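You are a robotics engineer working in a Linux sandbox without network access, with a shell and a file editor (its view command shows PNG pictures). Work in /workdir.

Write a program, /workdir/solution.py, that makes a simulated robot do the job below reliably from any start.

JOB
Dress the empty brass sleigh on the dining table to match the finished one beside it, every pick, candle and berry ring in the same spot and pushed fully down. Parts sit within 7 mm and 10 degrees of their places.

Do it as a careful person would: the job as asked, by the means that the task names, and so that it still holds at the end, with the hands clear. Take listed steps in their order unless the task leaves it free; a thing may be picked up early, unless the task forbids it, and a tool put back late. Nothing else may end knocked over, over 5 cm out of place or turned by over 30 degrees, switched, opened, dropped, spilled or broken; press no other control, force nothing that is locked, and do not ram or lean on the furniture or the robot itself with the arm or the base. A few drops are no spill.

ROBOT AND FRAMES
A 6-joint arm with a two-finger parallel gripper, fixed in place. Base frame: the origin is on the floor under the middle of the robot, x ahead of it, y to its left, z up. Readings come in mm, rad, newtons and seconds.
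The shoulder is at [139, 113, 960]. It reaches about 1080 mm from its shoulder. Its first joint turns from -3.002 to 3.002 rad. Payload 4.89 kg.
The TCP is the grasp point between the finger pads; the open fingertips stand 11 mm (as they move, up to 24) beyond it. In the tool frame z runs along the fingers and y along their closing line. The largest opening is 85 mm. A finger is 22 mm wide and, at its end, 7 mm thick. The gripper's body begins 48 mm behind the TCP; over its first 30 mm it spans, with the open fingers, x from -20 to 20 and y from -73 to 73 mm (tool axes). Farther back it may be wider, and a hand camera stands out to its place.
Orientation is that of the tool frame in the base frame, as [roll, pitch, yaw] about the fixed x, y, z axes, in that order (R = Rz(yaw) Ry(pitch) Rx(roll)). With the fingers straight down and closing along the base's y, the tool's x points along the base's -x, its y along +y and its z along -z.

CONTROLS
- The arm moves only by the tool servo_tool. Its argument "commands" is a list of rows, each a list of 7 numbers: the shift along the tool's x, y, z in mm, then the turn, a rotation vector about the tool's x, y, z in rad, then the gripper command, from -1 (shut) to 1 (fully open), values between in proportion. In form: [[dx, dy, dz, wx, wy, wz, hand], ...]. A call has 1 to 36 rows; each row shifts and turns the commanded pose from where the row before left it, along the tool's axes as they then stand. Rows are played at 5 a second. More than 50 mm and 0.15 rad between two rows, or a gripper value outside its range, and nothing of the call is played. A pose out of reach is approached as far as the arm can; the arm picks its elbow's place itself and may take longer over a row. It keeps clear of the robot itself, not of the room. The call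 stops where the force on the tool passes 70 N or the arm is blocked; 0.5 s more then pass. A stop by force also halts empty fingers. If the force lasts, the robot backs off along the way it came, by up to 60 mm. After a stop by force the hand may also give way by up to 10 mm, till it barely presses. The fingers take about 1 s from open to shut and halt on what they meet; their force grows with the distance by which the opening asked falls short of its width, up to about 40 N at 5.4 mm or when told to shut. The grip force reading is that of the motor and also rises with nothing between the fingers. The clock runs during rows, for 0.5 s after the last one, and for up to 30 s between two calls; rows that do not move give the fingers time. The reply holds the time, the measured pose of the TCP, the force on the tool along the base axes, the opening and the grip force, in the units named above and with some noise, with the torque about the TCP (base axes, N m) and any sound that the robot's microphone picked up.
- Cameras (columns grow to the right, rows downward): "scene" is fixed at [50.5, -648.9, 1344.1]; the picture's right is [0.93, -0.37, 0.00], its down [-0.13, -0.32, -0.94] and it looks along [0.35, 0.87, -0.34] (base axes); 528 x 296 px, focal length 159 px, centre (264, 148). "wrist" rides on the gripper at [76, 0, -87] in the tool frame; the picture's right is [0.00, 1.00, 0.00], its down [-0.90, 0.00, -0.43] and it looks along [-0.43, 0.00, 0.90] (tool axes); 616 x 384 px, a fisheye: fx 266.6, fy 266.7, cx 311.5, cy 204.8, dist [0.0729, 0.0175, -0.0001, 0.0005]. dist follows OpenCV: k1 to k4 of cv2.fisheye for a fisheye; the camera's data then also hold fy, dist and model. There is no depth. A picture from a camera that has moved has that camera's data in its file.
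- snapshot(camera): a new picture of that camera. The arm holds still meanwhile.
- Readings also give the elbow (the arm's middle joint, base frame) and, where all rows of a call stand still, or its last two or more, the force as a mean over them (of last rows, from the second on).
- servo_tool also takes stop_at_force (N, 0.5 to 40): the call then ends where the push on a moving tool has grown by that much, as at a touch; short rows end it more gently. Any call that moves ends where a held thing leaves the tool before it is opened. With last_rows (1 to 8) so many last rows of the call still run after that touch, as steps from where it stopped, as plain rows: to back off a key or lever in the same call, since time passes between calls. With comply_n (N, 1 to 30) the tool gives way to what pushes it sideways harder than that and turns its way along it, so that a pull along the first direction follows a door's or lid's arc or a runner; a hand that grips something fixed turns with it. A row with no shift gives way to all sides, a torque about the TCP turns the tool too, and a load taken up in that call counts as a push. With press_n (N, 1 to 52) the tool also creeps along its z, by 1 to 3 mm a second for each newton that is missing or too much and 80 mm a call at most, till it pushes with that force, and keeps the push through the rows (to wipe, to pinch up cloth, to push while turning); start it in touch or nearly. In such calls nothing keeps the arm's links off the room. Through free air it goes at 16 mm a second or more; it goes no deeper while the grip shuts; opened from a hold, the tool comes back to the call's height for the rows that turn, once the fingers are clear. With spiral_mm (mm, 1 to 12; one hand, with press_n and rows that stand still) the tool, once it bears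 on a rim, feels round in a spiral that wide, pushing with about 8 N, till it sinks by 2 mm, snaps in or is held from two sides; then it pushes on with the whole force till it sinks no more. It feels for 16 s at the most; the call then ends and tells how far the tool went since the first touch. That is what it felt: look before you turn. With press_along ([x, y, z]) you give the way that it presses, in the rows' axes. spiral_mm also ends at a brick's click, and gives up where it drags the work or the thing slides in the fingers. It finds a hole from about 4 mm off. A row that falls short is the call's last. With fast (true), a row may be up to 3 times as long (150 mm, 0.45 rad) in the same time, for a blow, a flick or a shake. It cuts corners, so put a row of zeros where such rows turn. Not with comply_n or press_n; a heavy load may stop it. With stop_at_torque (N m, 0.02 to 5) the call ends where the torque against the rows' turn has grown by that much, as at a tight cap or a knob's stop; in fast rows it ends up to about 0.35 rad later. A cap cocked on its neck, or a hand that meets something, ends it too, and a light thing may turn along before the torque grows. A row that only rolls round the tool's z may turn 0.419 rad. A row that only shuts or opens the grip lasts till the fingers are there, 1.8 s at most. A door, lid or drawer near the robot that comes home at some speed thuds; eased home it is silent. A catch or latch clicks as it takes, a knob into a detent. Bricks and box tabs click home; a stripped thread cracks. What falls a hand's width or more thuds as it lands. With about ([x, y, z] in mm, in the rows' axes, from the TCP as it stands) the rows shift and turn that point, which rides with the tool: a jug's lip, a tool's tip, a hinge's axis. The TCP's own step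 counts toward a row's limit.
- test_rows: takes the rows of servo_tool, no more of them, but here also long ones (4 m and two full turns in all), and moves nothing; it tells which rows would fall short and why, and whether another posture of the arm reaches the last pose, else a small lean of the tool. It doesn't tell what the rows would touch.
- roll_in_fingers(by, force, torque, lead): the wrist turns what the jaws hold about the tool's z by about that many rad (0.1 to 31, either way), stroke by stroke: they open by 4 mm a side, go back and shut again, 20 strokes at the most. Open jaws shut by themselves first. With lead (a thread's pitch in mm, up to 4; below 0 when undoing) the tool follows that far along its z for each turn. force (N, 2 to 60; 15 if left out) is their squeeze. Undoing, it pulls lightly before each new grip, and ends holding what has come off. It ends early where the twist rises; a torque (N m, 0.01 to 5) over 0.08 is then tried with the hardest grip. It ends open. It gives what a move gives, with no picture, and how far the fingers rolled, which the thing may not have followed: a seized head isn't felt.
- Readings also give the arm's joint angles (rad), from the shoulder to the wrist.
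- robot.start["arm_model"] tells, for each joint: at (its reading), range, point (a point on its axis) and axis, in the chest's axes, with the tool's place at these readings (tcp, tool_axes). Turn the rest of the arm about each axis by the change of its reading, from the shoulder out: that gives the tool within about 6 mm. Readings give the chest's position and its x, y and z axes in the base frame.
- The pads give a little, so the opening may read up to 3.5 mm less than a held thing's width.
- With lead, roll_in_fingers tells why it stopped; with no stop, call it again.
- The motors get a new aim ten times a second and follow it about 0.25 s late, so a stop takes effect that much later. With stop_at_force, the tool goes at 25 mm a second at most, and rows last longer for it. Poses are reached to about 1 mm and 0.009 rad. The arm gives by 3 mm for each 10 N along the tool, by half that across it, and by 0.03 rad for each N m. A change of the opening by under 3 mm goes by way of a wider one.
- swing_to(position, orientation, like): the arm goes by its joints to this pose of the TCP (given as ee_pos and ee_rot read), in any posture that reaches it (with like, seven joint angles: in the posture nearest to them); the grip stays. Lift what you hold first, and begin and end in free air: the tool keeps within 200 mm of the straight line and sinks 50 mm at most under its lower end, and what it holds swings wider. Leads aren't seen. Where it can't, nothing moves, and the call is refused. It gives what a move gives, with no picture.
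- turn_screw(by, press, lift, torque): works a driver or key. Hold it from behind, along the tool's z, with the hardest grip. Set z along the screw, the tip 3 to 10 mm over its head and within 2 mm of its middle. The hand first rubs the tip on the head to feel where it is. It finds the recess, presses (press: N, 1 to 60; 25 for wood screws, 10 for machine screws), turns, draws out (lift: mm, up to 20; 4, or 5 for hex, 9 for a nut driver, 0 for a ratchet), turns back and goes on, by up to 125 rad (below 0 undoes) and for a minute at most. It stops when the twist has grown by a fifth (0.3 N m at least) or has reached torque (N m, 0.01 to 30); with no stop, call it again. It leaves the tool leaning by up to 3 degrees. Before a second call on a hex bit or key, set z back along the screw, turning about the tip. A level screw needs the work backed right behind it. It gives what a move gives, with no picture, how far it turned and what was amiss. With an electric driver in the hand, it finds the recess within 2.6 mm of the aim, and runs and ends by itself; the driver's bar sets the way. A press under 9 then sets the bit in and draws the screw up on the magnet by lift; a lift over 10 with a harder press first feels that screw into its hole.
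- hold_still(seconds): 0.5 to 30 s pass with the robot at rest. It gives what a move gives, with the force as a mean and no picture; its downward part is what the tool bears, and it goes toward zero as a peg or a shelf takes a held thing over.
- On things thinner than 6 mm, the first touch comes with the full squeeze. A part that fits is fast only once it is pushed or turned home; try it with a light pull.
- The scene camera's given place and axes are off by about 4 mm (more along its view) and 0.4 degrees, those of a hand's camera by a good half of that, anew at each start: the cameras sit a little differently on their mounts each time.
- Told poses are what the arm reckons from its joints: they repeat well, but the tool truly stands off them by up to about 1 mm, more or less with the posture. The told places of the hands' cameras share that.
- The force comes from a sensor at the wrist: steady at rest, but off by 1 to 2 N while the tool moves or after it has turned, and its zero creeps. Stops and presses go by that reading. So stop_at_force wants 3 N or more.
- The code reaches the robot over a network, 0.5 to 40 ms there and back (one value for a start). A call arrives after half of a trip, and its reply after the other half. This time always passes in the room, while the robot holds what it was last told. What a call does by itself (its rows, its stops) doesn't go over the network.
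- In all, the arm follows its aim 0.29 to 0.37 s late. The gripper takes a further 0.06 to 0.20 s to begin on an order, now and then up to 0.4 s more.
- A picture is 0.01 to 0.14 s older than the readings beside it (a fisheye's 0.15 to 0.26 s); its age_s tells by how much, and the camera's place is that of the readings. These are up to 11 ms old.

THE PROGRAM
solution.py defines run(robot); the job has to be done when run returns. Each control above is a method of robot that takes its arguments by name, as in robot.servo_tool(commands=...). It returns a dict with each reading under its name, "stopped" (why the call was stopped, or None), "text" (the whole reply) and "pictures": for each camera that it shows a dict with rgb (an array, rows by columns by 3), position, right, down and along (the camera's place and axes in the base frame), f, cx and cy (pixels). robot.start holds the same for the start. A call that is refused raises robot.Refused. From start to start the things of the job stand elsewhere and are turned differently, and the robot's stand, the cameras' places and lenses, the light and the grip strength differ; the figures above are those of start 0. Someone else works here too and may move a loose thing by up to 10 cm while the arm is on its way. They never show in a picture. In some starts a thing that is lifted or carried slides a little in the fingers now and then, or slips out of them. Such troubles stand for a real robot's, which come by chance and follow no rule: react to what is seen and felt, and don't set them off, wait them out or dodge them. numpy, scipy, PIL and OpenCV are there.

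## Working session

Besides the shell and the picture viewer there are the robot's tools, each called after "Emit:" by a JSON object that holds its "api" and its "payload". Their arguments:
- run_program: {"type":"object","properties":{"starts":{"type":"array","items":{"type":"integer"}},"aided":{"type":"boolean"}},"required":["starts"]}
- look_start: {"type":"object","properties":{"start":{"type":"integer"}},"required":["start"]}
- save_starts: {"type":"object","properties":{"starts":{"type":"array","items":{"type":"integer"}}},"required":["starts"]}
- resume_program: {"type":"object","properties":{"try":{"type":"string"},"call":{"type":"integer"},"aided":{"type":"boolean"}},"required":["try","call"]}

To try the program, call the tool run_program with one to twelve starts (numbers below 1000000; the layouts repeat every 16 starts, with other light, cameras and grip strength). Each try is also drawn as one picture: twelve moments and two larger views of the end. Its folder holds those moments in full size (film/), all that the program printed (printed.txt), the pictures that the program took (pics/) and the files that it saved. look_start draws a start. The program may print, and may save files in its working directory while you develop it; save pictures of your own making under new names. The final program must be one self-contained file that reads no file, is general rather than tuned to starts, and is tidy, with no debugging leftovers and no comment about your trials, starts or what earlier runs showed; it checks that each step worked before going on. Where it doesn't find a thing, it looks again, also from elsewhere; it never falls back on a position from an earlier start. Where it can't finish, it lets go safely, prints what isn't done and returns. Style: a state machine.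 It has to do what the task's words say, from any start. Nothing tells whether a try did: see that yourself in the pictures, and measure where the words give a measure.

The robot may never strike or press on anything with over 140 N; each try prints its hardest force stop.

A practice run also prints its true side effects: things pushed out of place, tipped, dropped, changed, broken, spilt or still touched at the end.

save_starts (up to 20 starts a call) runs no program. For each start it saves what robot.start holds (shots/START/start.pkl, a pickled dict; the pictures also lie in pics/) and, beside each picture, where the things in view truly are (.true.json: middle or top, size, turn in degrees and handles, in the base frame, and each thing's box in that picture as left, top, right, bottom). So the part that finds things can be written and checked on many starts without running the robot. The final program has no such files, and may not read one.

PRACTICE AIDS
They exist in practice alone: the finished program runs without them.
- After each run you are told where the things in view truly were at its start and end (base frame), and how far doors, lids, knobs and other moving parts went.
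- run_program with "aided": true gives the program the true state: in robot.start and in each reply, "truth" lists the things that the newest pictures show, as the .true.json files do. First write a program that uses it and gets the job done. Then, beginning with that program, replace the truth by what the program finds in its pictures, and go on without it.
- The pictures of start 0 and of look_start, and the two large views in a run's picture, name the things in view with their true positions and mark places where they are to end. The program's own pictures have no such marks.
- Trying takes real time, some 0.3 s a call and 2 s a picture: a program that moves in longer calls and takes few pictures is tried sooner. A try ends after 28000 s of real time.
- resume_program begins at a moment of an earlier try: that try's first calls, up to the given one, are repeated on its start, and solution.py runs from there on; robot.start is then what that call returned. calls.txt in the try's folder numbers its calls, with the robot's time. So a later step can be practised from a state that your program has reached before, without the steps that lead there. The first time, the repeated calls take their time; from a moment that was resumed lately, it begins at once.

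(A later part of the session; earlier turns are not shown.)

```bash
cd /workdir && ls && wc -l src/*.py && cat mk.sh && cat src/a_head.py src/b_geo.py
```

```text
ba.py
data.py
dev.py
devlib.py
e.py
exp1.py
exp2.py
expbase.py
geo.py
lg.sh
lib.py
log.txt
mk.sh
mont.py
pics
runs
sh.py
shots
solution.py
src
src_v1
src_v2
start0
t1.py
t10.py
t11.py
t12.py
t13.py
t14.py
t15.py
t16.py
t17.py
t18.py
t19.py
t2.py
t20.py
t21.py
t22.py
t23.py
t24.py
t25.py
t26.py
t27.py
t28.py
t3.py
t4.py
t5.py
t6.py
t7.py
t8.py
t9.py
v
x1.py
x2.py
x3.py
x4.py
x5.py
   98 src/a_head.py
  165 src/b_geo.py
   56 src/c_hand.py
   95 src/d_foam.py
   89 src/e_plan.py
  161 src/f_parts.py
  484 src/j_job.py
 1148 total
#!/bin/bash
cat src/*.py "$@" > solution.py; python3 -c "import ast;ast.parse(open('solution.py').read())"
"""Dress the empty brass sleigh so that it matches the finished one beside it.

Lengths are in mm and in the base frame, angles in degrees, forces in newtons.
"""
from collections import Counter
from dataclasses import dataclass
from itertools import product

import cv2
import numpy as np
from scipy.optimize import least_squares, linear_sum_assignment
from scipy.spatial.transform import Rotation

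UP = np.array([0.0, 0.0, 1.0])

# Heights of the table, the racks and the sleigh's foam.
TABLE = 760.0
RACK_FLOOR = 765.3
RACK_TOP = 788.0
FOAM = 823.0
HOLE_MOUTH = 821.7
HOLE_FLOOR = 798.0

# The holes in the sleigh's own frame: x across it, y toward its tall back.
HOLES = np.array(list(product((-28.0, 28.0), np.arange(-120.0, 121.0, 48.0))))
EYELET_RADIUS = 5.5
STEM_RADIUS = 2.8


@dataclass(frozen=True)
class Kind:
    """A sort of part. Heights count from its foot, the lower end of its axis."""
    name: str
    count: int
    colour: str
    outline: tuple  # pairs of height and radius
    grip: float  # height at which the TCP holds it
    width: float  # opening that holds it there
    mouth: float = HOLE_MOUTH  # where its foot meets what takes it
    seat: float = HOLE_FLOOR  # where its foot is when it is fully down
    facing: bool = False  # whether its turn shows
    coloured: tuple = None  # outline of what has its colour, if that is not all of its head

    @property
    def hover(self):
        """A height for the TCP at which the fingers are clear of it."""
        return max(self.grip + 45, self.outline[-1][0] + 35)

    def slices(self, step=4.0, seen=False):
        """Heights and radii of the whole part, or of what shows in its colour."""
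        heights, radii = zip(*(seen and self.coloured or self.outline))
        levels = np.union1d(heights, np.arange(heights[0], heights[-1], step))
        radii = np.interp(levels, heights, radii)
        keep = radii > (3 if seen and self.colour != "gold" else 0)
        return levels[keep], radii[keep]


BALL = ((0, 3), (31, 3), (33, 6), (35, 10), (41, 15.6), (50, 18), (59, 15.6), (65, 10), (68, 3.5))
CUP = Kind("candle cup", 2, "gold", ((0, 3), (24, 3), (25, 13.5), (49, 13.5)), 54, 27,
           coloured=((29, 13), (50, 13)))
TAPER = Kind("taper", 2, "blue", ((0, 9), (98, 9), (108, 3.1)), 85, 18, mouth=847, seat=827)
TAPER_END = Kind("taper's end", 0, "blue", ((3, 8.7), (24, 8.7)), 0, 0)
RING = Kind("berry ring", 2, "wreath", ((0, 18), (10, 18)), 26, 36, mouth=935, seat=847)
SPIKE = Kind("berry spike", 2, "gold", ((0, 3), (55, 3), (56, 8.5), (140, 8.5)), 135, 18)
FIR = Kind("fir", 2, "grey", ((0, 3), (47, 3), (58, 18), (75, 20), (110, 20), (135, 14), (153, 8)), 116, 39,
           coloured=((48, 6), (60, 16), (75, 19), (105, 17), (130, 11), (135, 6), (153, 4)))
REINDEER = Kind("reindeer", 1, "gold", ((0, 3), (24, 3), (25, 15), (80, 18), (95, 18)), 72, 35, facing=True,
                coloured=((0, 3), (24, 3), (25, 14.5), (34, 14.5)))
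CONE = Kind("cone", 1, "brown", ((0, 3), (29, 3), (40, 14), (52, 17), (65, 14), (77, 6)), 62, 35)
BLUE_BALL = Kind("blue ball", 1, "blue", BALL, 57, 36)
GOLD_BALL = Kind("gold ball", 1, "gold", BALL, 57, 36)
POINSETTIA = Kind("poinsettia", 2, "petal", ((0, 3), (48, 3), (52, 22.5), (64, 22.5)), 68, 45, facing=True,
                  coloured=((55, 18), (61, 18), (64, 8)))

# Within a row, what needs room for the fingers goes in before its neighbours.
ORDER = (CUP, TAPER, RING, SPIKE, FIR, REINDEER, CONE, BLUE_BALL, GOLD_BALL, POINSETTIA)

# The slots of the two racks in their own frames: x away from the robot, y to its left.
RAIL = np.array([(0, y) for y in np.linspace(167, -167, 6)])
BLOCK = np.array([(-75, 40), (-75, -40), (0, 75), (0, 0), (0, -75), (75, 75), (75, 0), (75, -75)], float)


@dataclass(eq=False)
class Part:
    kind: Kind
    foot: np.ndarray
    yaw: float = 0.0
    rack: int = None  # set while it stands in a rack
    hole: int = None  # set once it is in the sleigh

    @property
    def hidden(self):
        """The height below which it does not show."""
        if self.hole is not None:
            return TAPER.mouth if self.kind is TAPER else FOAM
        return TABLE if self.rack is None else RACK_TOP


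# ---------------------------------------------------------------- geometry

def turn(yaw):
    """Rotation about the vertical."""
    return Rotation.from_euler("z", yaw, degrees=True).as_matrix()


def attitude(yaw, tilt):
    """Tool rotation with level pads whose fingers lean by tilt toward yaw."""
    lean = Rotation.from_euler("y", -tilt, degrees=True).as_matrix()
    return turn(yaw) @ lean @ np.diag([-1.0, 1.0, -1.0])


def bearing(vector):
    return np.degrees(np.arctan2(vector[1], vector[0]))


def at(point, z):
    return np.array([point[0], point[1], z], float)


def apart(a, b):
    """Level distance."""
    return np.linalg.norm(np.asarray(a)[..., :2] - np.asarray(b)[..., :2], axis=-1)


def in_reach(position, rotation, spare=12.0):
    """Whether the upper arm and forearm can span to this tool pose."""
    wrist = position - 242 * rotation[:, 2] - [60, 0, 960]
    swing = np.radians(bearing(wrist)) - np.arcsin(min(1, 134 / np.hypot(*wrist[:2])))
    side = np.array([-np.sin(swing), np.cos(swing), 0])
    link = np.cross(rotation[:, 2], side)
    span = wrist - 100 * link / np.linalg.norm(link) - 134 * side
    return np.linalg.norm(span) < 817 - spare


def ramp(value, low, high):
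    return np.clip((value - low) / (high - low), 0, 1)


def true_edge(mask, rgb):
    """The mask, grown to where the colour is halfway between that inside and that outside it."""
    rgb = rgb.astype(np.float32)
    inside, outside = mask > 0.9, cv2.dilate(mask, np.ones((7, 7))) < 0.1
    fore, back = (cv2.blur(rgb * zone[..., None], (9, 9)) / (cv2.blur(np.float32(zone), (9, 9))[..., None] + 1e-6)
                  for zone in (inside, outside))
    share = ((rgb - back) * (fore - back)).sum(axis=-1) / (((fore - back) ** 2).sum(axis=-1) + 100)
    rim = ~inside & (cv2.dilate(np.uint8(inside), np.ones((5, 5))) > 0)
    return np.where(rim, np.clip(share, mask, 1), mask)


def colour_classes(rgb, wood):
    """How much each pixel looks like each material, from 0 to 1."""
    logs = np.log((cv2.GaussianBlur(rgb.astype(np.float32), (0, 0), 0.6) + 8) / (wood + 8)).astype(np.float32)
    light, red, blue = logs[..., 1], logs[..., 0] - logs[..., 1], logs[..., 2] - logs[..., 1]
    neutral = ramp(blue, 0.1, 0.2) * ramp(blue, 0.6, 0.45) * ramp(red, -0.03, -0.1)
    green = ramp(red, -0.1, -0.2) * ramp(blue, 0.18, 0.1) * ramp(light, 0.1, -0.05)
    berry = ramp(red, 0.2, 0.35) * ramp(blue, -0.25, -0.1)
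    return {
        "gold": ramp(blue, -0.1, -0.25),
        "petal": ramp(blue, -0.15, -0.8) * ramp(red, 0.16, 0.08),
        "blue": true_edge(ramp(blue, 0.45, 0.65), rgb),
        "brown": ramp(light, -0.7, -1.0) * ramp(red, -0.08, 0.0) * ramp(blue, -0.05, 0.05) * ramp(blue, 0.45, 0.3),
        "grey": neutral * ramp(light, 0.15, -0.1),
        "silver": neutral,
        "white": neutral * ramp(light, 0.0, 0.2),
        "wreath": np.maximum(green, berry),
    }


class View:
    """A picture of the wrist camera and the means to measure in it."""

    MOUNT = np.array([75.85, 0.0, -87.6])
    AXES = np.array([[0, 1, 0], [-0.9032, 0, -0.4293], [-0.4293, 0, 0.9032]])

    def __init__(self, picture, opening):
        self.rgb = picture["rgb"]
        self.opening = opening
        self.axes = Rotation.from_matrix(
            [picture["right"], picture["down"], picture["along"]]).as_matrix()
        self.rotation = self.axes.T @ self.AXES
        self.tcp = picture["position"] - self.rotation @ self.MOUNT
        self.origin = np.array(picture["position"], float)
        self.focal = np.array([picture["f"], picture["fy"]])
        self.centre = np.array([picture["cx"], picture["cy"]])
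        self.dist = picture["dist"]
        self.colours = None

    def calibrate(self, shift, wood):
        """Correct the camera's place, and sort the pixels by colour relative to the table's."""
        self.origin = self.tcp + self.rotation @ (self.MOUNT + shift)
        self.colours = colour_classes(self.rgb, wood)
        hand = hand_discs(self.opening)[:, :3]
        free = np.ones(self.rgb.shape[:2], np.uint8)
        for side in (-1, 1):
            finger = hand[(side * hand[:, 1] > 0) & (hand[:, 2] > -76) & (abs(hand[:, 0]) < 21)]
            knuckle = [(x, side * y, z) for x in (-19, 19) for y, z in ((7, -70), (self.opening / 2, -28))]
            for piece in (finger[finger[:, 2] > -30], np.vstack([finger[finger[:, 2] < -15], knuckle])):
                pixels = self.project(self.tcp + piece @ self.rotation.T).round().astype(np.int32)
                cv2.fillConvexPoly(free, cv2.convexHull(pixels), 0)
        self.colours["free"] = free.astype(np.float32)
        for name in self.colours:
            self.colours[name] *= free
        return self

    def project(self, points):
        local = (points - self.origin) @ self.axes.T
        radius = np.hypot(local[..., 0], local[..., 1]) + 1e-9
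        angle = np.arctan2(radius, local[..., 2])
        bent = angle * np.polyval([*self.dist[::-1], 1], angle ** 2)
        return self.centre + self.focal * local[..., :2] * (bent / radius)[..., None]

    def sample(self, points, image=None):
        """The image at a two-dimensional array of points in space."""
        pixels = self.project(points).astype(np.float32)
        image = self.rgb if image is None else image
        return cv2.remap(image.astype(np.float32), pixels, None, cv2.INTER_LINEAR)

    def slide(self, point, z):
        """Where the line of sight through a point passes a height."""
        sight = point - self.origin
        return self.origin + sight * (z - self.origin[2]) / sight[2]


def patch(centre, half, step, yaw=0.0):
    """A level grid of points; its rows advance along yaw, its columns to the left."""
    ahead, left = (np.arange(-round(h / step), round(h / step) + 1) * step for h in half)
    axes = turn(yaw)
    return centre + ahead[:, None, None] * axes[:, 0] + left[None, :, None] * axes[:, 1]


def peak(score):
    return np.unravel_index(np.argmax(score), score.shape)


def table_colour(views):
    points = patch(np.array([800, -250, TABLE]), (130, 550), 6)
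    pixels = np.concatenate([view.sample(points).reshape(-1, 3) for view in views]) + 1
    red, blue = pixels[:, 0] / pixels[:, 1], pixels[:, 2] / pixels[:, 1]
    return np.median(pixels[(abs(red - 1.27) < 0.15) & (abs(blue - 0.67) < 0.11)], axis=0)


def camera_shift(views):
    """How far the camera sits off its told place, from the open fingers' outline."""
    steady = np.percentile([v.rgb[..., 0] for v in views], 70, axis=0)
    view = views[0]
    applied = view.rotation.T @ (view.origin - view.tcp) - View.MOUNT
    flanks = [([-11, s * 42.5, z], [0, -s, 0], [0, 0, 1])
              for s in (-1, 1) for z in (-14, -10, -6, -2)]
    ends = [([9, s * y, 9.3], [0, 0, 1], [0, 1, 0]) for s in (-1, 1) for y in (45, 46, 47, 48)]
    edge, outward, along = np.transpose(np.array(flanks + ends, float), (1, 0, 2))
    shift = np.zeros(3)
    for reach in (9, 2):
        steps = np.arange(-reach, reach, 0.1)
        probes = (edge - shift)[:, None] + steps[:, None] * outward[:, None]
        rise = np.gradient(view.sample(view.tcp + (probes + applied) @ view.rotation.T, steady), axis=1)
        seen = probes[np.arange(len(edge)), cv2.blur(rise, (9, 1)).argmax(axis=1)]
        normals = np.cross(seen - View.MOUNT, along)
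        normals /= np.linalg.norm(normals, axis=1, keepdims=True)
        shift = least_squares(lambda s: ((edge - s - seen) * normals).sum(axis=1), shift,
                              loss="cauchy", f_scale=0.3).x
    return shift
```

```bash
cd /workdir && cat src/c_hand.py src/d_foam.py
```

```text
# ---------------------------------------------------------------- the arm

class Hand:
    """The gripper and its camera, moved along straight lines in the base frame."""

    def __init__(self, robot):
        self.robot = robot
        self.reply = robot.start
        self.command = 1.0
        self.calibration = None

    @property
    def position(self):
        return np.array(self.reply["ee_pos"], float)

    @property
    def rotation(self):
        return Rotation.from_euler("xyz", self.reply["ee_rot"]).as_matrix()

    @property
    def opening(self):
        return self.reply["opening"]

    @property
    def force(self):
        return np.array(self.reply.get("mean force") or self.reply["wrist_force"], float)

    def play(self, steps, **options):
        """Run steps of shift and turn; True unless something stopped them."""
        rows = [[*map(float, step), self.command] for step in steps]
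        for first in range(0, len(rows), 36):
            self.reply = self.robot.servo_tool(commands=rows[first:first + 36], **options)
            if self.reply["stopped"]:
                return False
        return True

    def move(self, position, rotation=None, pace=35.0, rest=0, **options):
        """Go to a pose at so many mm a row, then rest for some rows."""
        now, way = self.rotation, position - self.position
        swing = np.zeros(3) if rotation is None else Rotation.from_matrix(now.T @ rotation).as_rotvec()
        count = int(max(np.linalg.norm(way) / pace, np.linalg.norm(swing) / 0.12)) + 1
        steps = []
        for _ in range(count):
            steps.append([*(now.T @ way / count), *(swing / count)])
            now = now @ Rotation.from_rotvec(swing / count).as_matrix()
        return self.play(steps + [[0] * 6] * rest, **options)

    def grip(self, width):
        self.command = float(np.clip(width / 42.5 - 1, -1, 1))
        self.play([[0] * 6] * 3)

    def look(self):
        view = View(self.robot.snapshot(camera="wrist")["pictures"]["wrist"], self.opening)
        return view.calibrate(*self.calibration) if self.calibration else view


# ---------------------------------------------------------------- seeing against the foam

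def marks_on_foam(view, points, step):
    """+1 where something small and dark covers the foam, -1 on bare foam, 0 off it."""
    colour = view.sample(points)
    size = int(16 / step) | 1
    disc = cv2.getStructuringElement(cv2.MORPH_ELLIPSE, (size, size))
    ground = cv2.morphologyEx(cv2.GaussianBlur(colour, (0, 0), 1 / step), cv2.MORPH_CLOSE, disc) + 1
    white = np.percentile(view.rgb[..., 2], 99)
    foam = (ground[..., 2] > 0.35 * white) & (ground[..., 2] > 0.68 * ground[..., 0])
    return np.clip((0.68 - colour[..., 2] / ground[..., 2]) / 0.15, -1, 1) * foam


def match(marks, depth, band):
    """Score, up to 1, of a shape given as the depth of each point inside its outline."""
    kernel = (np.clip(2 * depth, -1, 1) * (abs(depth) < band)).astype(np.float32)
    return cv2.filter2D(marks, -1, kernel / abs(kernel).sum(), borderType=cv2.BORDER_CONSTANT)


def eyelet_scores(marks, step):
    radius = apart(patch(np.zeros(3), (9, 9), step), np.zeros(3))
    return match(marks, EYELET_RADIUS - radius, 3)


def find_eyelet(view, expected, within=8.0):
    """The middle of the eyelet near a place, or None."""
    step = 0.25
    points = patch(at(expected, FOAM), (within + 12, within + 12), step)
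    score = eyelet_scores(marks_on_foam(view, points, step), step)
    score[apart(points, expected) > within] = -1
    return points[peak(score)] if score.max() > 0.4 else None


def find_tip(view, expected, eyelet, within=(30, 8)):
    """The point of a stem held over the foam at a known height, or None."""
    step = 0.25
    shadow = view.slide(expected, FOAM)
    sight = shadow - view.origin
    slope = -sight[2] / apart(shadow, view.origin)
    points = patch(shadow, np.add(within, 12), step, bearing(sight))
    marks = marks_on_foam(view, points, step)
    marks[apart(points, eyelet) < EYELET_RADIUS + 1] = 0
    cell = patch(np.zeros(3), (10, 7), step)
    scale = (view.origin[2] - FOAM) / (view.origin[2] - expected[2])
    depth = np.max([scale * min(STEM_RADIUS, 0.8 + 0.55 * h) - apart(cell, [scale * h / slope, 0])
                    for h in np.arange(0, 30, 0.5)], axis=0)
    score = match(marks, depth, 3)
    score[~Frame(shadow, bearing(sight)).covers(points, within)] = -1
    find_tip.score = score.max()
    return view.slide(points[peak(score)], expected[2]) if score.max() > 0.4 else None


@dataclass
class Frame:
    """The place and turn of a sleigh or a rack."""
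    origin: np.ndarray
    yaw: float

    def place(self, local, z):
        local = np.asarray(local, float)
        level = self.origin[:2] + local @ turn(self.yaw)[:2, :2].T
        return np.concatenate([level, np.broadcast_to(z, local.shape[:-1])[..., None]], axis=-1)

    def local(self, points):
        return (points - self.origin) @ turn(self.yaw)[:, :2]

    def covers(self, points, half):
        return np.all(abs(self.local(points)) < half, axis=-1)


def fit_layout(scores, points, step, layout, yaws):
    """The frame that puts a layout's spots on the best scores of their maps."""
    best = (-np.inf, None)
    for yaw in yaws:
        total = 0
        for score, (x, y) in zip(scores, layout @ turn(yaw)[:2, :2].T / step):
            total = total + cv2.warpAffine(score, np.float32([[1, 0, -y], [0, 1, -x]]), score.shape[::-1])
        if total.max() / len(layout) > best[0]:
            best = (total.max() / len(layout), Frame(points[peak(total)], yaw))
    return best


def find_sleigh(view, centre, half, holes, yaws):
    """The sleigh whose open holes show in a view, or None."""
    points = patch(at(centre, FOAM), half, 1.0)
    score = cv2.dilate(eyelet_scores(marks_on_foam(view, points, 1.0), 1.0), np.ones((3, 3)))
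    quality, frame = fit_layout([score] * len(holes), points, 1.0, holes, yaws)
    pairs = [(hole, find_eyelet(view, frame.place(hole, FOAM), 4)) for hole in holes]
    pairs = [pair for pair in pairs if pair[1] is not None]
    if quality < 0.4 or len(pairs) < max(3, 0.7 * len(holes)):
        return None
    local, seen = map(np.array, zip(*pairs))
    return fit_frame(local, seen, frame)
```

```bash
cd /workdir && cat src/e_plan.py src/f_parts.py
```

```text
# ---------------------------------------------------------------- keeping clear
# Obstacles are upright columns (x, y, radius, top). What moves is a set of
# level discs (x, y, z, radius) in the tool frame.

def part_columns(kind, foot, spare=0):
    levels, radii = kind.slices()
    return [(*foot[:2], r + spare, foot[2] + h) for h, r in zip(levels, radii) if h >= levels[radii.argmax()]]


def sleigh_columns(frame):
    def rim(y):
        return 827 + (58 if y > 0 else 28) * max(0, (abs(y) - 90) / 88) ** 2

    def wall(y):
        return 825 + (rim(np.sign(y) * 178) - 825) * (abs(y) - 148) / 30

    columns = [(x, y, 4, rim(y)) for x in (-56, 56) for y in np.linspace(-178, 178, 36)]
    columns += [(x, s * y, 5, wall(s * y)) for x in np.linspace(-48, 48, 9)
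                for s in (-1, 1) for y in (154, 162, 170, 178)]
    columns += [(0, y, 52, HOLE_MOUTH - 1) for y in np.linspace(-120, 120, 9)]
    return [(*frame.place((x, y), 0)[:2], r, top) for x, y, r, top in columns]


def hand_discs(width):
    """The outside of the fingers, the palm and the camera at an opening."""
    y = width / 2
    z = np.sqrt(57.1 ** 2 - (y - 5.7) ** 2) - 77.5
    corners = np.array([(11, y, z + 45), (11, y + 7.5, z + 45), (11, y + 7.5, z + 37), (8, y + 13, z + 35),
                        (13.5, y + 31.5, z - 3), (19.5, y + 33, z - 12), (19.5, min(y + 40, 73), -75)])
    edge = np.concatenate([np.linspace(a, b, 2 + int(np.linalg.norm(b - a) / 9))
                           for a, b in zip(corners, corners[1:])])
    fingers = np.concatenate([edge * (sx, sy, 1) for sx in (-1, 0, 1) for sy in (-1, 1)])
    around = np.radians(np.arange(0, 360, 30))
    palm = [(rx * np.cos(a), ry * np.sin(a), depth) for a in around for rx, ry, depth in
            ((21, 42, -65), (26, 42, -85), (34, 41, -100), (39, 39, -112), (40, 40, -135), (45, 45, -160), (55, 55, -210))]
    camera = View.MOUNT + np.array(list(product((-18, 0, 18), (-18, 0, 18), (-25, 12))))
    points = np.unique(np.concatenate([fingers, palm, camera]), axis=0)
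    return np.c_[points, np.zeros(len(points))]


def part_discs(kind, foot, axis):
    levels, radii = kind.slices(12)
    return np.c_[foot + levels[:, None] * axis, radii]


def gaps(discs, position, rotation, columns):
    """Level and vertical gaps between every disc and every column."""
    points = position + discs[:, :3] @ rotation.T
    level = np.hypot(points[:, :1] - columns[:, 0], points[:, 1:2] - columns[:, 1])
    return level - discs[:, 3:] - columns[:, 2], points[:, 2:] - columns[:, 3]


def clearance(discs, position, rotation, columns):
    level, vertical = gaps(discs, position, rotation, columns)
    outside = np.hypot(np.maximum(level, 0), np.maximum(vertical, 0))
    return np.min(outside + np.minimum(np.maximum(level, vertical), 0))


def safe_height(discs, start, end, columns, margin):
    """The lowest TCP height for a level move between two poses."""
    swing = Rotation.from_matrix(start[1].T @ end[1]).as_rotvec()
    count = 2 + int((apart(start[0], end[0]) + 120 * np.linalg.norm(swing)) / (margin + 5))
    height = TABLE
    for share in np.linspace(0, 1, count):
        position = at(start[0] + share * (end[0] - start[0]), 0)
        rotation = start[1] @ Rotation.from_rotvec(share * swing).as_matrix()
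        level, vertical = gaps(discs, position, rotation, columns[apart(columns, position) < 260])
        height = max(height, margin - np.min(vertical[level < margin], initial=0))
    return height


def route(discs, start, end, columns, cruise=TABLE):
    """Poses that lead over all columns: out of a tight place, across, and into the next."""
    def drawn_back(pose, by):
        return pose[0] - by * turn(bearing(pose[0]))[:, 0], pose[1]

    floor = min(start[0][2], end[0][2])
    for out, into in sorted(product((0, 70, 140), repeat=2), key=sum):
        stops = [start, drawn_back(start, out), drawn_back(end, into), end]
        poses = []
        for a, b, margin, lowest, used in zip(stops, stops[1:], (5, 14, 5), (floor, cruise, floor), (out, True, into)):
            if used:
                z = max(safe_height(discs, a, b, columns, margin), floor, lowest)
                poses += [(at(a[0], z), a[1]), (at(b[0], z), b[1])]
        if all(in_reach(*pose, spare=4) for pose in poses):
            return poses + [end]
    return None


# ---------------------------------------------------------------- seeing the parts

def seen_share(views, colour, points):
    """The share of the views, among those not hidden by the hand, in which points have a colour."""
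    both = sum(view.sample(points, np.dstack([view.colours[colour], view.colours["free"]])) for view in views)
    return both[..., 0] / np.maximum(both[..., 1], 1)


def standing_scores(views, kind, feet, step, hidden):
    """How much it looks as if a part stood on each point of a level grid."""
    levels, radii = kind.slices(2, seen=True)
    shown = np.flatnonzero((feet[0, 0, 2] + levels > hidden) & (radii > 3))
    total = 0
    for i in shown[(np.array([0.15, 0.5, 0.85]) * len(shown)).astype(int)]:
        share = seen_share(views, kind.colour, feet + levels[i] * UP)
        radius = apart(patch(np.zeros(3), (radii[i] + 9,) * 2, step), np.zeros(3))
        inside, around = radius < 0.9 * radii[i], abs(radius - radii[i] - 6) < 3
        total = total + cv2.filter2D(share, -1, np.float32(inside / inside.sum() - around / around.sum()))
    return total / 3


def silhouette(view, kind, foot, axis, hidden):
    """The depth in pixels of each pixel inside a part's outline, on a window, and that window's corner."""
    levels, radii = kind.slices(8, seen=True)
    centres = foot + levels[:, None] * axis
    across = np.linalg.svd(axis[None])[2][1:]
    around = np.linspace(0, 2 * np.pi, 20, endpoint=False)
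    circle = np.c_[np.cos(around), np.sin(around)] @ across
    rims = centres[:, None] + radii[:, None, None] * circle
    rims[..., 2] = np.maximum(rims[..., 2], hidden)
    pixels = view.project(rims)
    corner = pixels.min(axis=(0, 1)).astype(int) - 12
    mask = np.zeros((pixels.max(axis=(0, 1)).astype(int) + 13 - corner)[::-1], np.uint8)
    fine = ((pixels - corner) * 16).astype(np.int32)
    for pair in zip(fine, fine[1:]):
        cv2.fillConvexPoly(mask, cv2.convexHull(np.concatenate(pair)), 1, shift=4)
    inside, outside = (cv2.distanceTransform(m, cv2.DIST_L2, 5) for m in (mask, 1 - mask))
    return inside - outside - mask, corner


def outline_scores(view, kind, feet, hidden, axis):
    """How well a part's outline fits a view, up to 1, for a small grid of feet; and how much of it shows."""
    levels, radii = kind.slices(seen=True)
    foot, middle = feet.mean(axis=(0, 1)), np.average(levels, weights=radii) * axis
    depth, corner = silhouette(view, kind, foot, axis, hidden)
    slides = view.project(feet + middle) - view.project(foot + middle)
    reach = int(abs(slides).max()) + 2
    size = (depth.shape[1] + 2 * reach, depth.shape[0] + 2 * reach)
    colour, free = (cv2.warpAffine(view.colours[name], np.c_[np.eye(2), reach - corner], size)
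                    for name in (kind.colour, "free"))
    band = min(11, 1 + 4 * view.focal[0] / np.linalg.norm(foot + middle - view.origin))
    shares = []
    for zone in (np.clip(0.5 - depth, 0, 1) * (depth > -band), np.clip(depth + 0.5, 0, 1)):
        zone = np.float32(zone / zone.sum())
        shown = cv2.matchTemplate(free, zone, cv2.TM_CCORR)
        shares.append(cv2.matchTemplate(colour, zone, cv2.TM_CCORR) / np.maximum(shown, 0.3))
    score = cv2.remap(shares[1] - shares[0], np.float32(slides + reach), None, cv2.INTER_LINEAR)
    return score, shown[reach, reach]


def sight_part(views, kind, foot, within, hidden, axis=UP):
    """The best fit of a part near a place: its score and its foot."""
    feet = patch(foot, (within, within), 0.5)
    scores, shown = zip(*(outline_scores(view, kind, feet, hidden, axis) for view in views))
    score = np.tensordot(shown, scores, 1) / max(sum(shown), 0.5)
    return float(score.max()), feet[peak(score)]


def fit_frame(local, seen, frame):
    """Shift and turn a frame till its local points lie on the seen ones."""
    def misses(q):
        return np.r_[(Frame(q[:2], q[2]).place(local, 0) - seen)[:, :2].ravel(), 0.3 * (q[2] - frame.yaw)]

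    fit = least_squares(misses, [*frame.origin[:2], frame.yaw], loss="soft_l1").x
    return Frame(at(fit, frame.origin[2]), fit[2])


def share_out(views, places, levels):
    """Which part of the kit stands at each place, as a Part and a score.

    levels gives, for each kind that may occur, the height of its foot and
    the height below which it is hidden.
    """
    sights = {(i, kind): sight_part(views, kind, at(place, foot), 6, hidden)
              for i, place in enumerate(places) for kind, (foot, hidden) in levels.items()}
    kit = [kind for kind in levels for _ in range(kind.count)]
    rows, columns = linear_sum_assignment([[-sights[i, kind][0] for kind in kit] for i in range(len(places))])
    return [(Part(kit[j], sights[i, kit[j]][1]), sights[i, kit[j]][0]) for i, j in zip(rows, columns)]


def find_racks(views, sleigh):
    """The block and the rail, each as a frame and its slots."""
    step = 3.0
    feet = patch(at(sleigh.origin + (-80, 130, 0), RACK_FLOOR), (240, 480), step)
    score = np.max([standing_scores(views, kind, feet, step, RACK_TOP) for kind in ORDER if kind is not RING], axis=0)
    racks = []
    for slots in (BLOCK, RAIL):
        _, frame = fit_layout([score] * len(slots), feet, step, slots, np.arange(-30, 30.1, 1.5))
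        racks.append((frame, slots))
        for slot in frame.place(slots, 0):
            score[apart(feet, slot) < 30] = 0
    return racks


def find_model(views, sleigh):
    """The finished sleigh, by the parts that stand in it; its back is not yet told from its front."""
    step = 2.0
    feet = patch(at(sleigh.origin + (-30, -430, 0), 0), (200, 300), step)
    score = np.max([standing_scores(views, kind, feet + kind.seat * UP, step, FOAM)
                    for kind in ORDER if kind not in (CUP, RING)], axis=0)
    return fit_layout([score] * len(HOLES), feet, step, HOLES, np.arange(-30, 30.1, 1.0))[1]


def face_right_way(views, frame):
    """The frame, turned half round if the taller end wall is not at its back."""
    wall = np.array(list(product(np.arange(-45, 46, 5), (170, 172, 174, 176))), float).reshape(-1, 4, 2)
    heights = 825 + 2 * (wall[..., 1] - 148)
    back, front = (seen_share(views, "gold", frame.place(sign * wall, heights)).mean() for sign in (1, -1))
    return frame if back > front else Frame(frame.origin, frame.yaw + 180)


def find_rings(views, sleighs):
    """The rings that lie on the table, the surest first."""
    step = 2.0
    feet = patch(at(sleighs[0].origin + (-80, -130, 0), TABLE), (260, 520), step)
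    score = standing_scores(views, RING, feet, step, TABLE)
    for sleigh in sleighs:
        score[sleigh.covers(feet, (55, 170))] = 0
    found = []
    while score.max() > 0.15 and len(found) < 5:
        foot = feet[peak(score)]
        score[apart(feet, foot) < 30] = 0
        found.append(sight_part(views, RING, foot, 6, TABLE))
    find_rings.scores = [s for s, _ in found]
    return [foot for score, foot in sorted(found, key=lambda f: -f[0]) if score > 0.25]


def card_columns(views, model):
    """Columns that cover the white card in front of the finished sleigh."""
    points = patch(at(model.origin + (-170, 0, 0), TABLE + 20), (100, 220), 10)
    white = cv2.blur(seen_share(views, "silver", points), (2, 2)) > 0.6
    return [(x, y, 16, TABLE + 48) for x, y, _ in points[white]]


def find_again(views, frame, parts, holes=()):
    """A sleigh or rack that may have been moved, by the parts in it and its open holes."""
    step = 2.0
    feet = patch(at(frame.origin, 0), (220, 300), step)
    maps = {(p.kind, p.foot[2], p.hidden): None for p in parts}
    maps = {key: standing_scores(views, key[0], feet + key[1] * UP, step, key[2]) for key in maps}
    scores = [maps[p.kind, p.foot[2], p.hidden] for p in parts]
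    if len(holes):
        fine = patch(at(frame.origin, FOAM), (220, 300), 1.0)
        eyelets = np.mean([eyelet_scores(marks_on_foam(view, fine, 1.0), 1.0) for view in views], axis=0)
        scores += [cv2.dilate(eyelets, np.ones((3, 3)))[::2, ::2]] * len(holes)
    layout = np.array([frame.local(p.foot) for p in parts] + list(holes))
    stays = np.mean([score[apart(feet, frame.place(spot, 0)) < 6].max() for score, spot in zip(scores, layout)])
    quality, moved = fit_layout(scores, feet, step, layout, frame.yaw + np.arange(-30, 30.1, 1.0))
    return moved if quality > stays + 0.1 else frame
```

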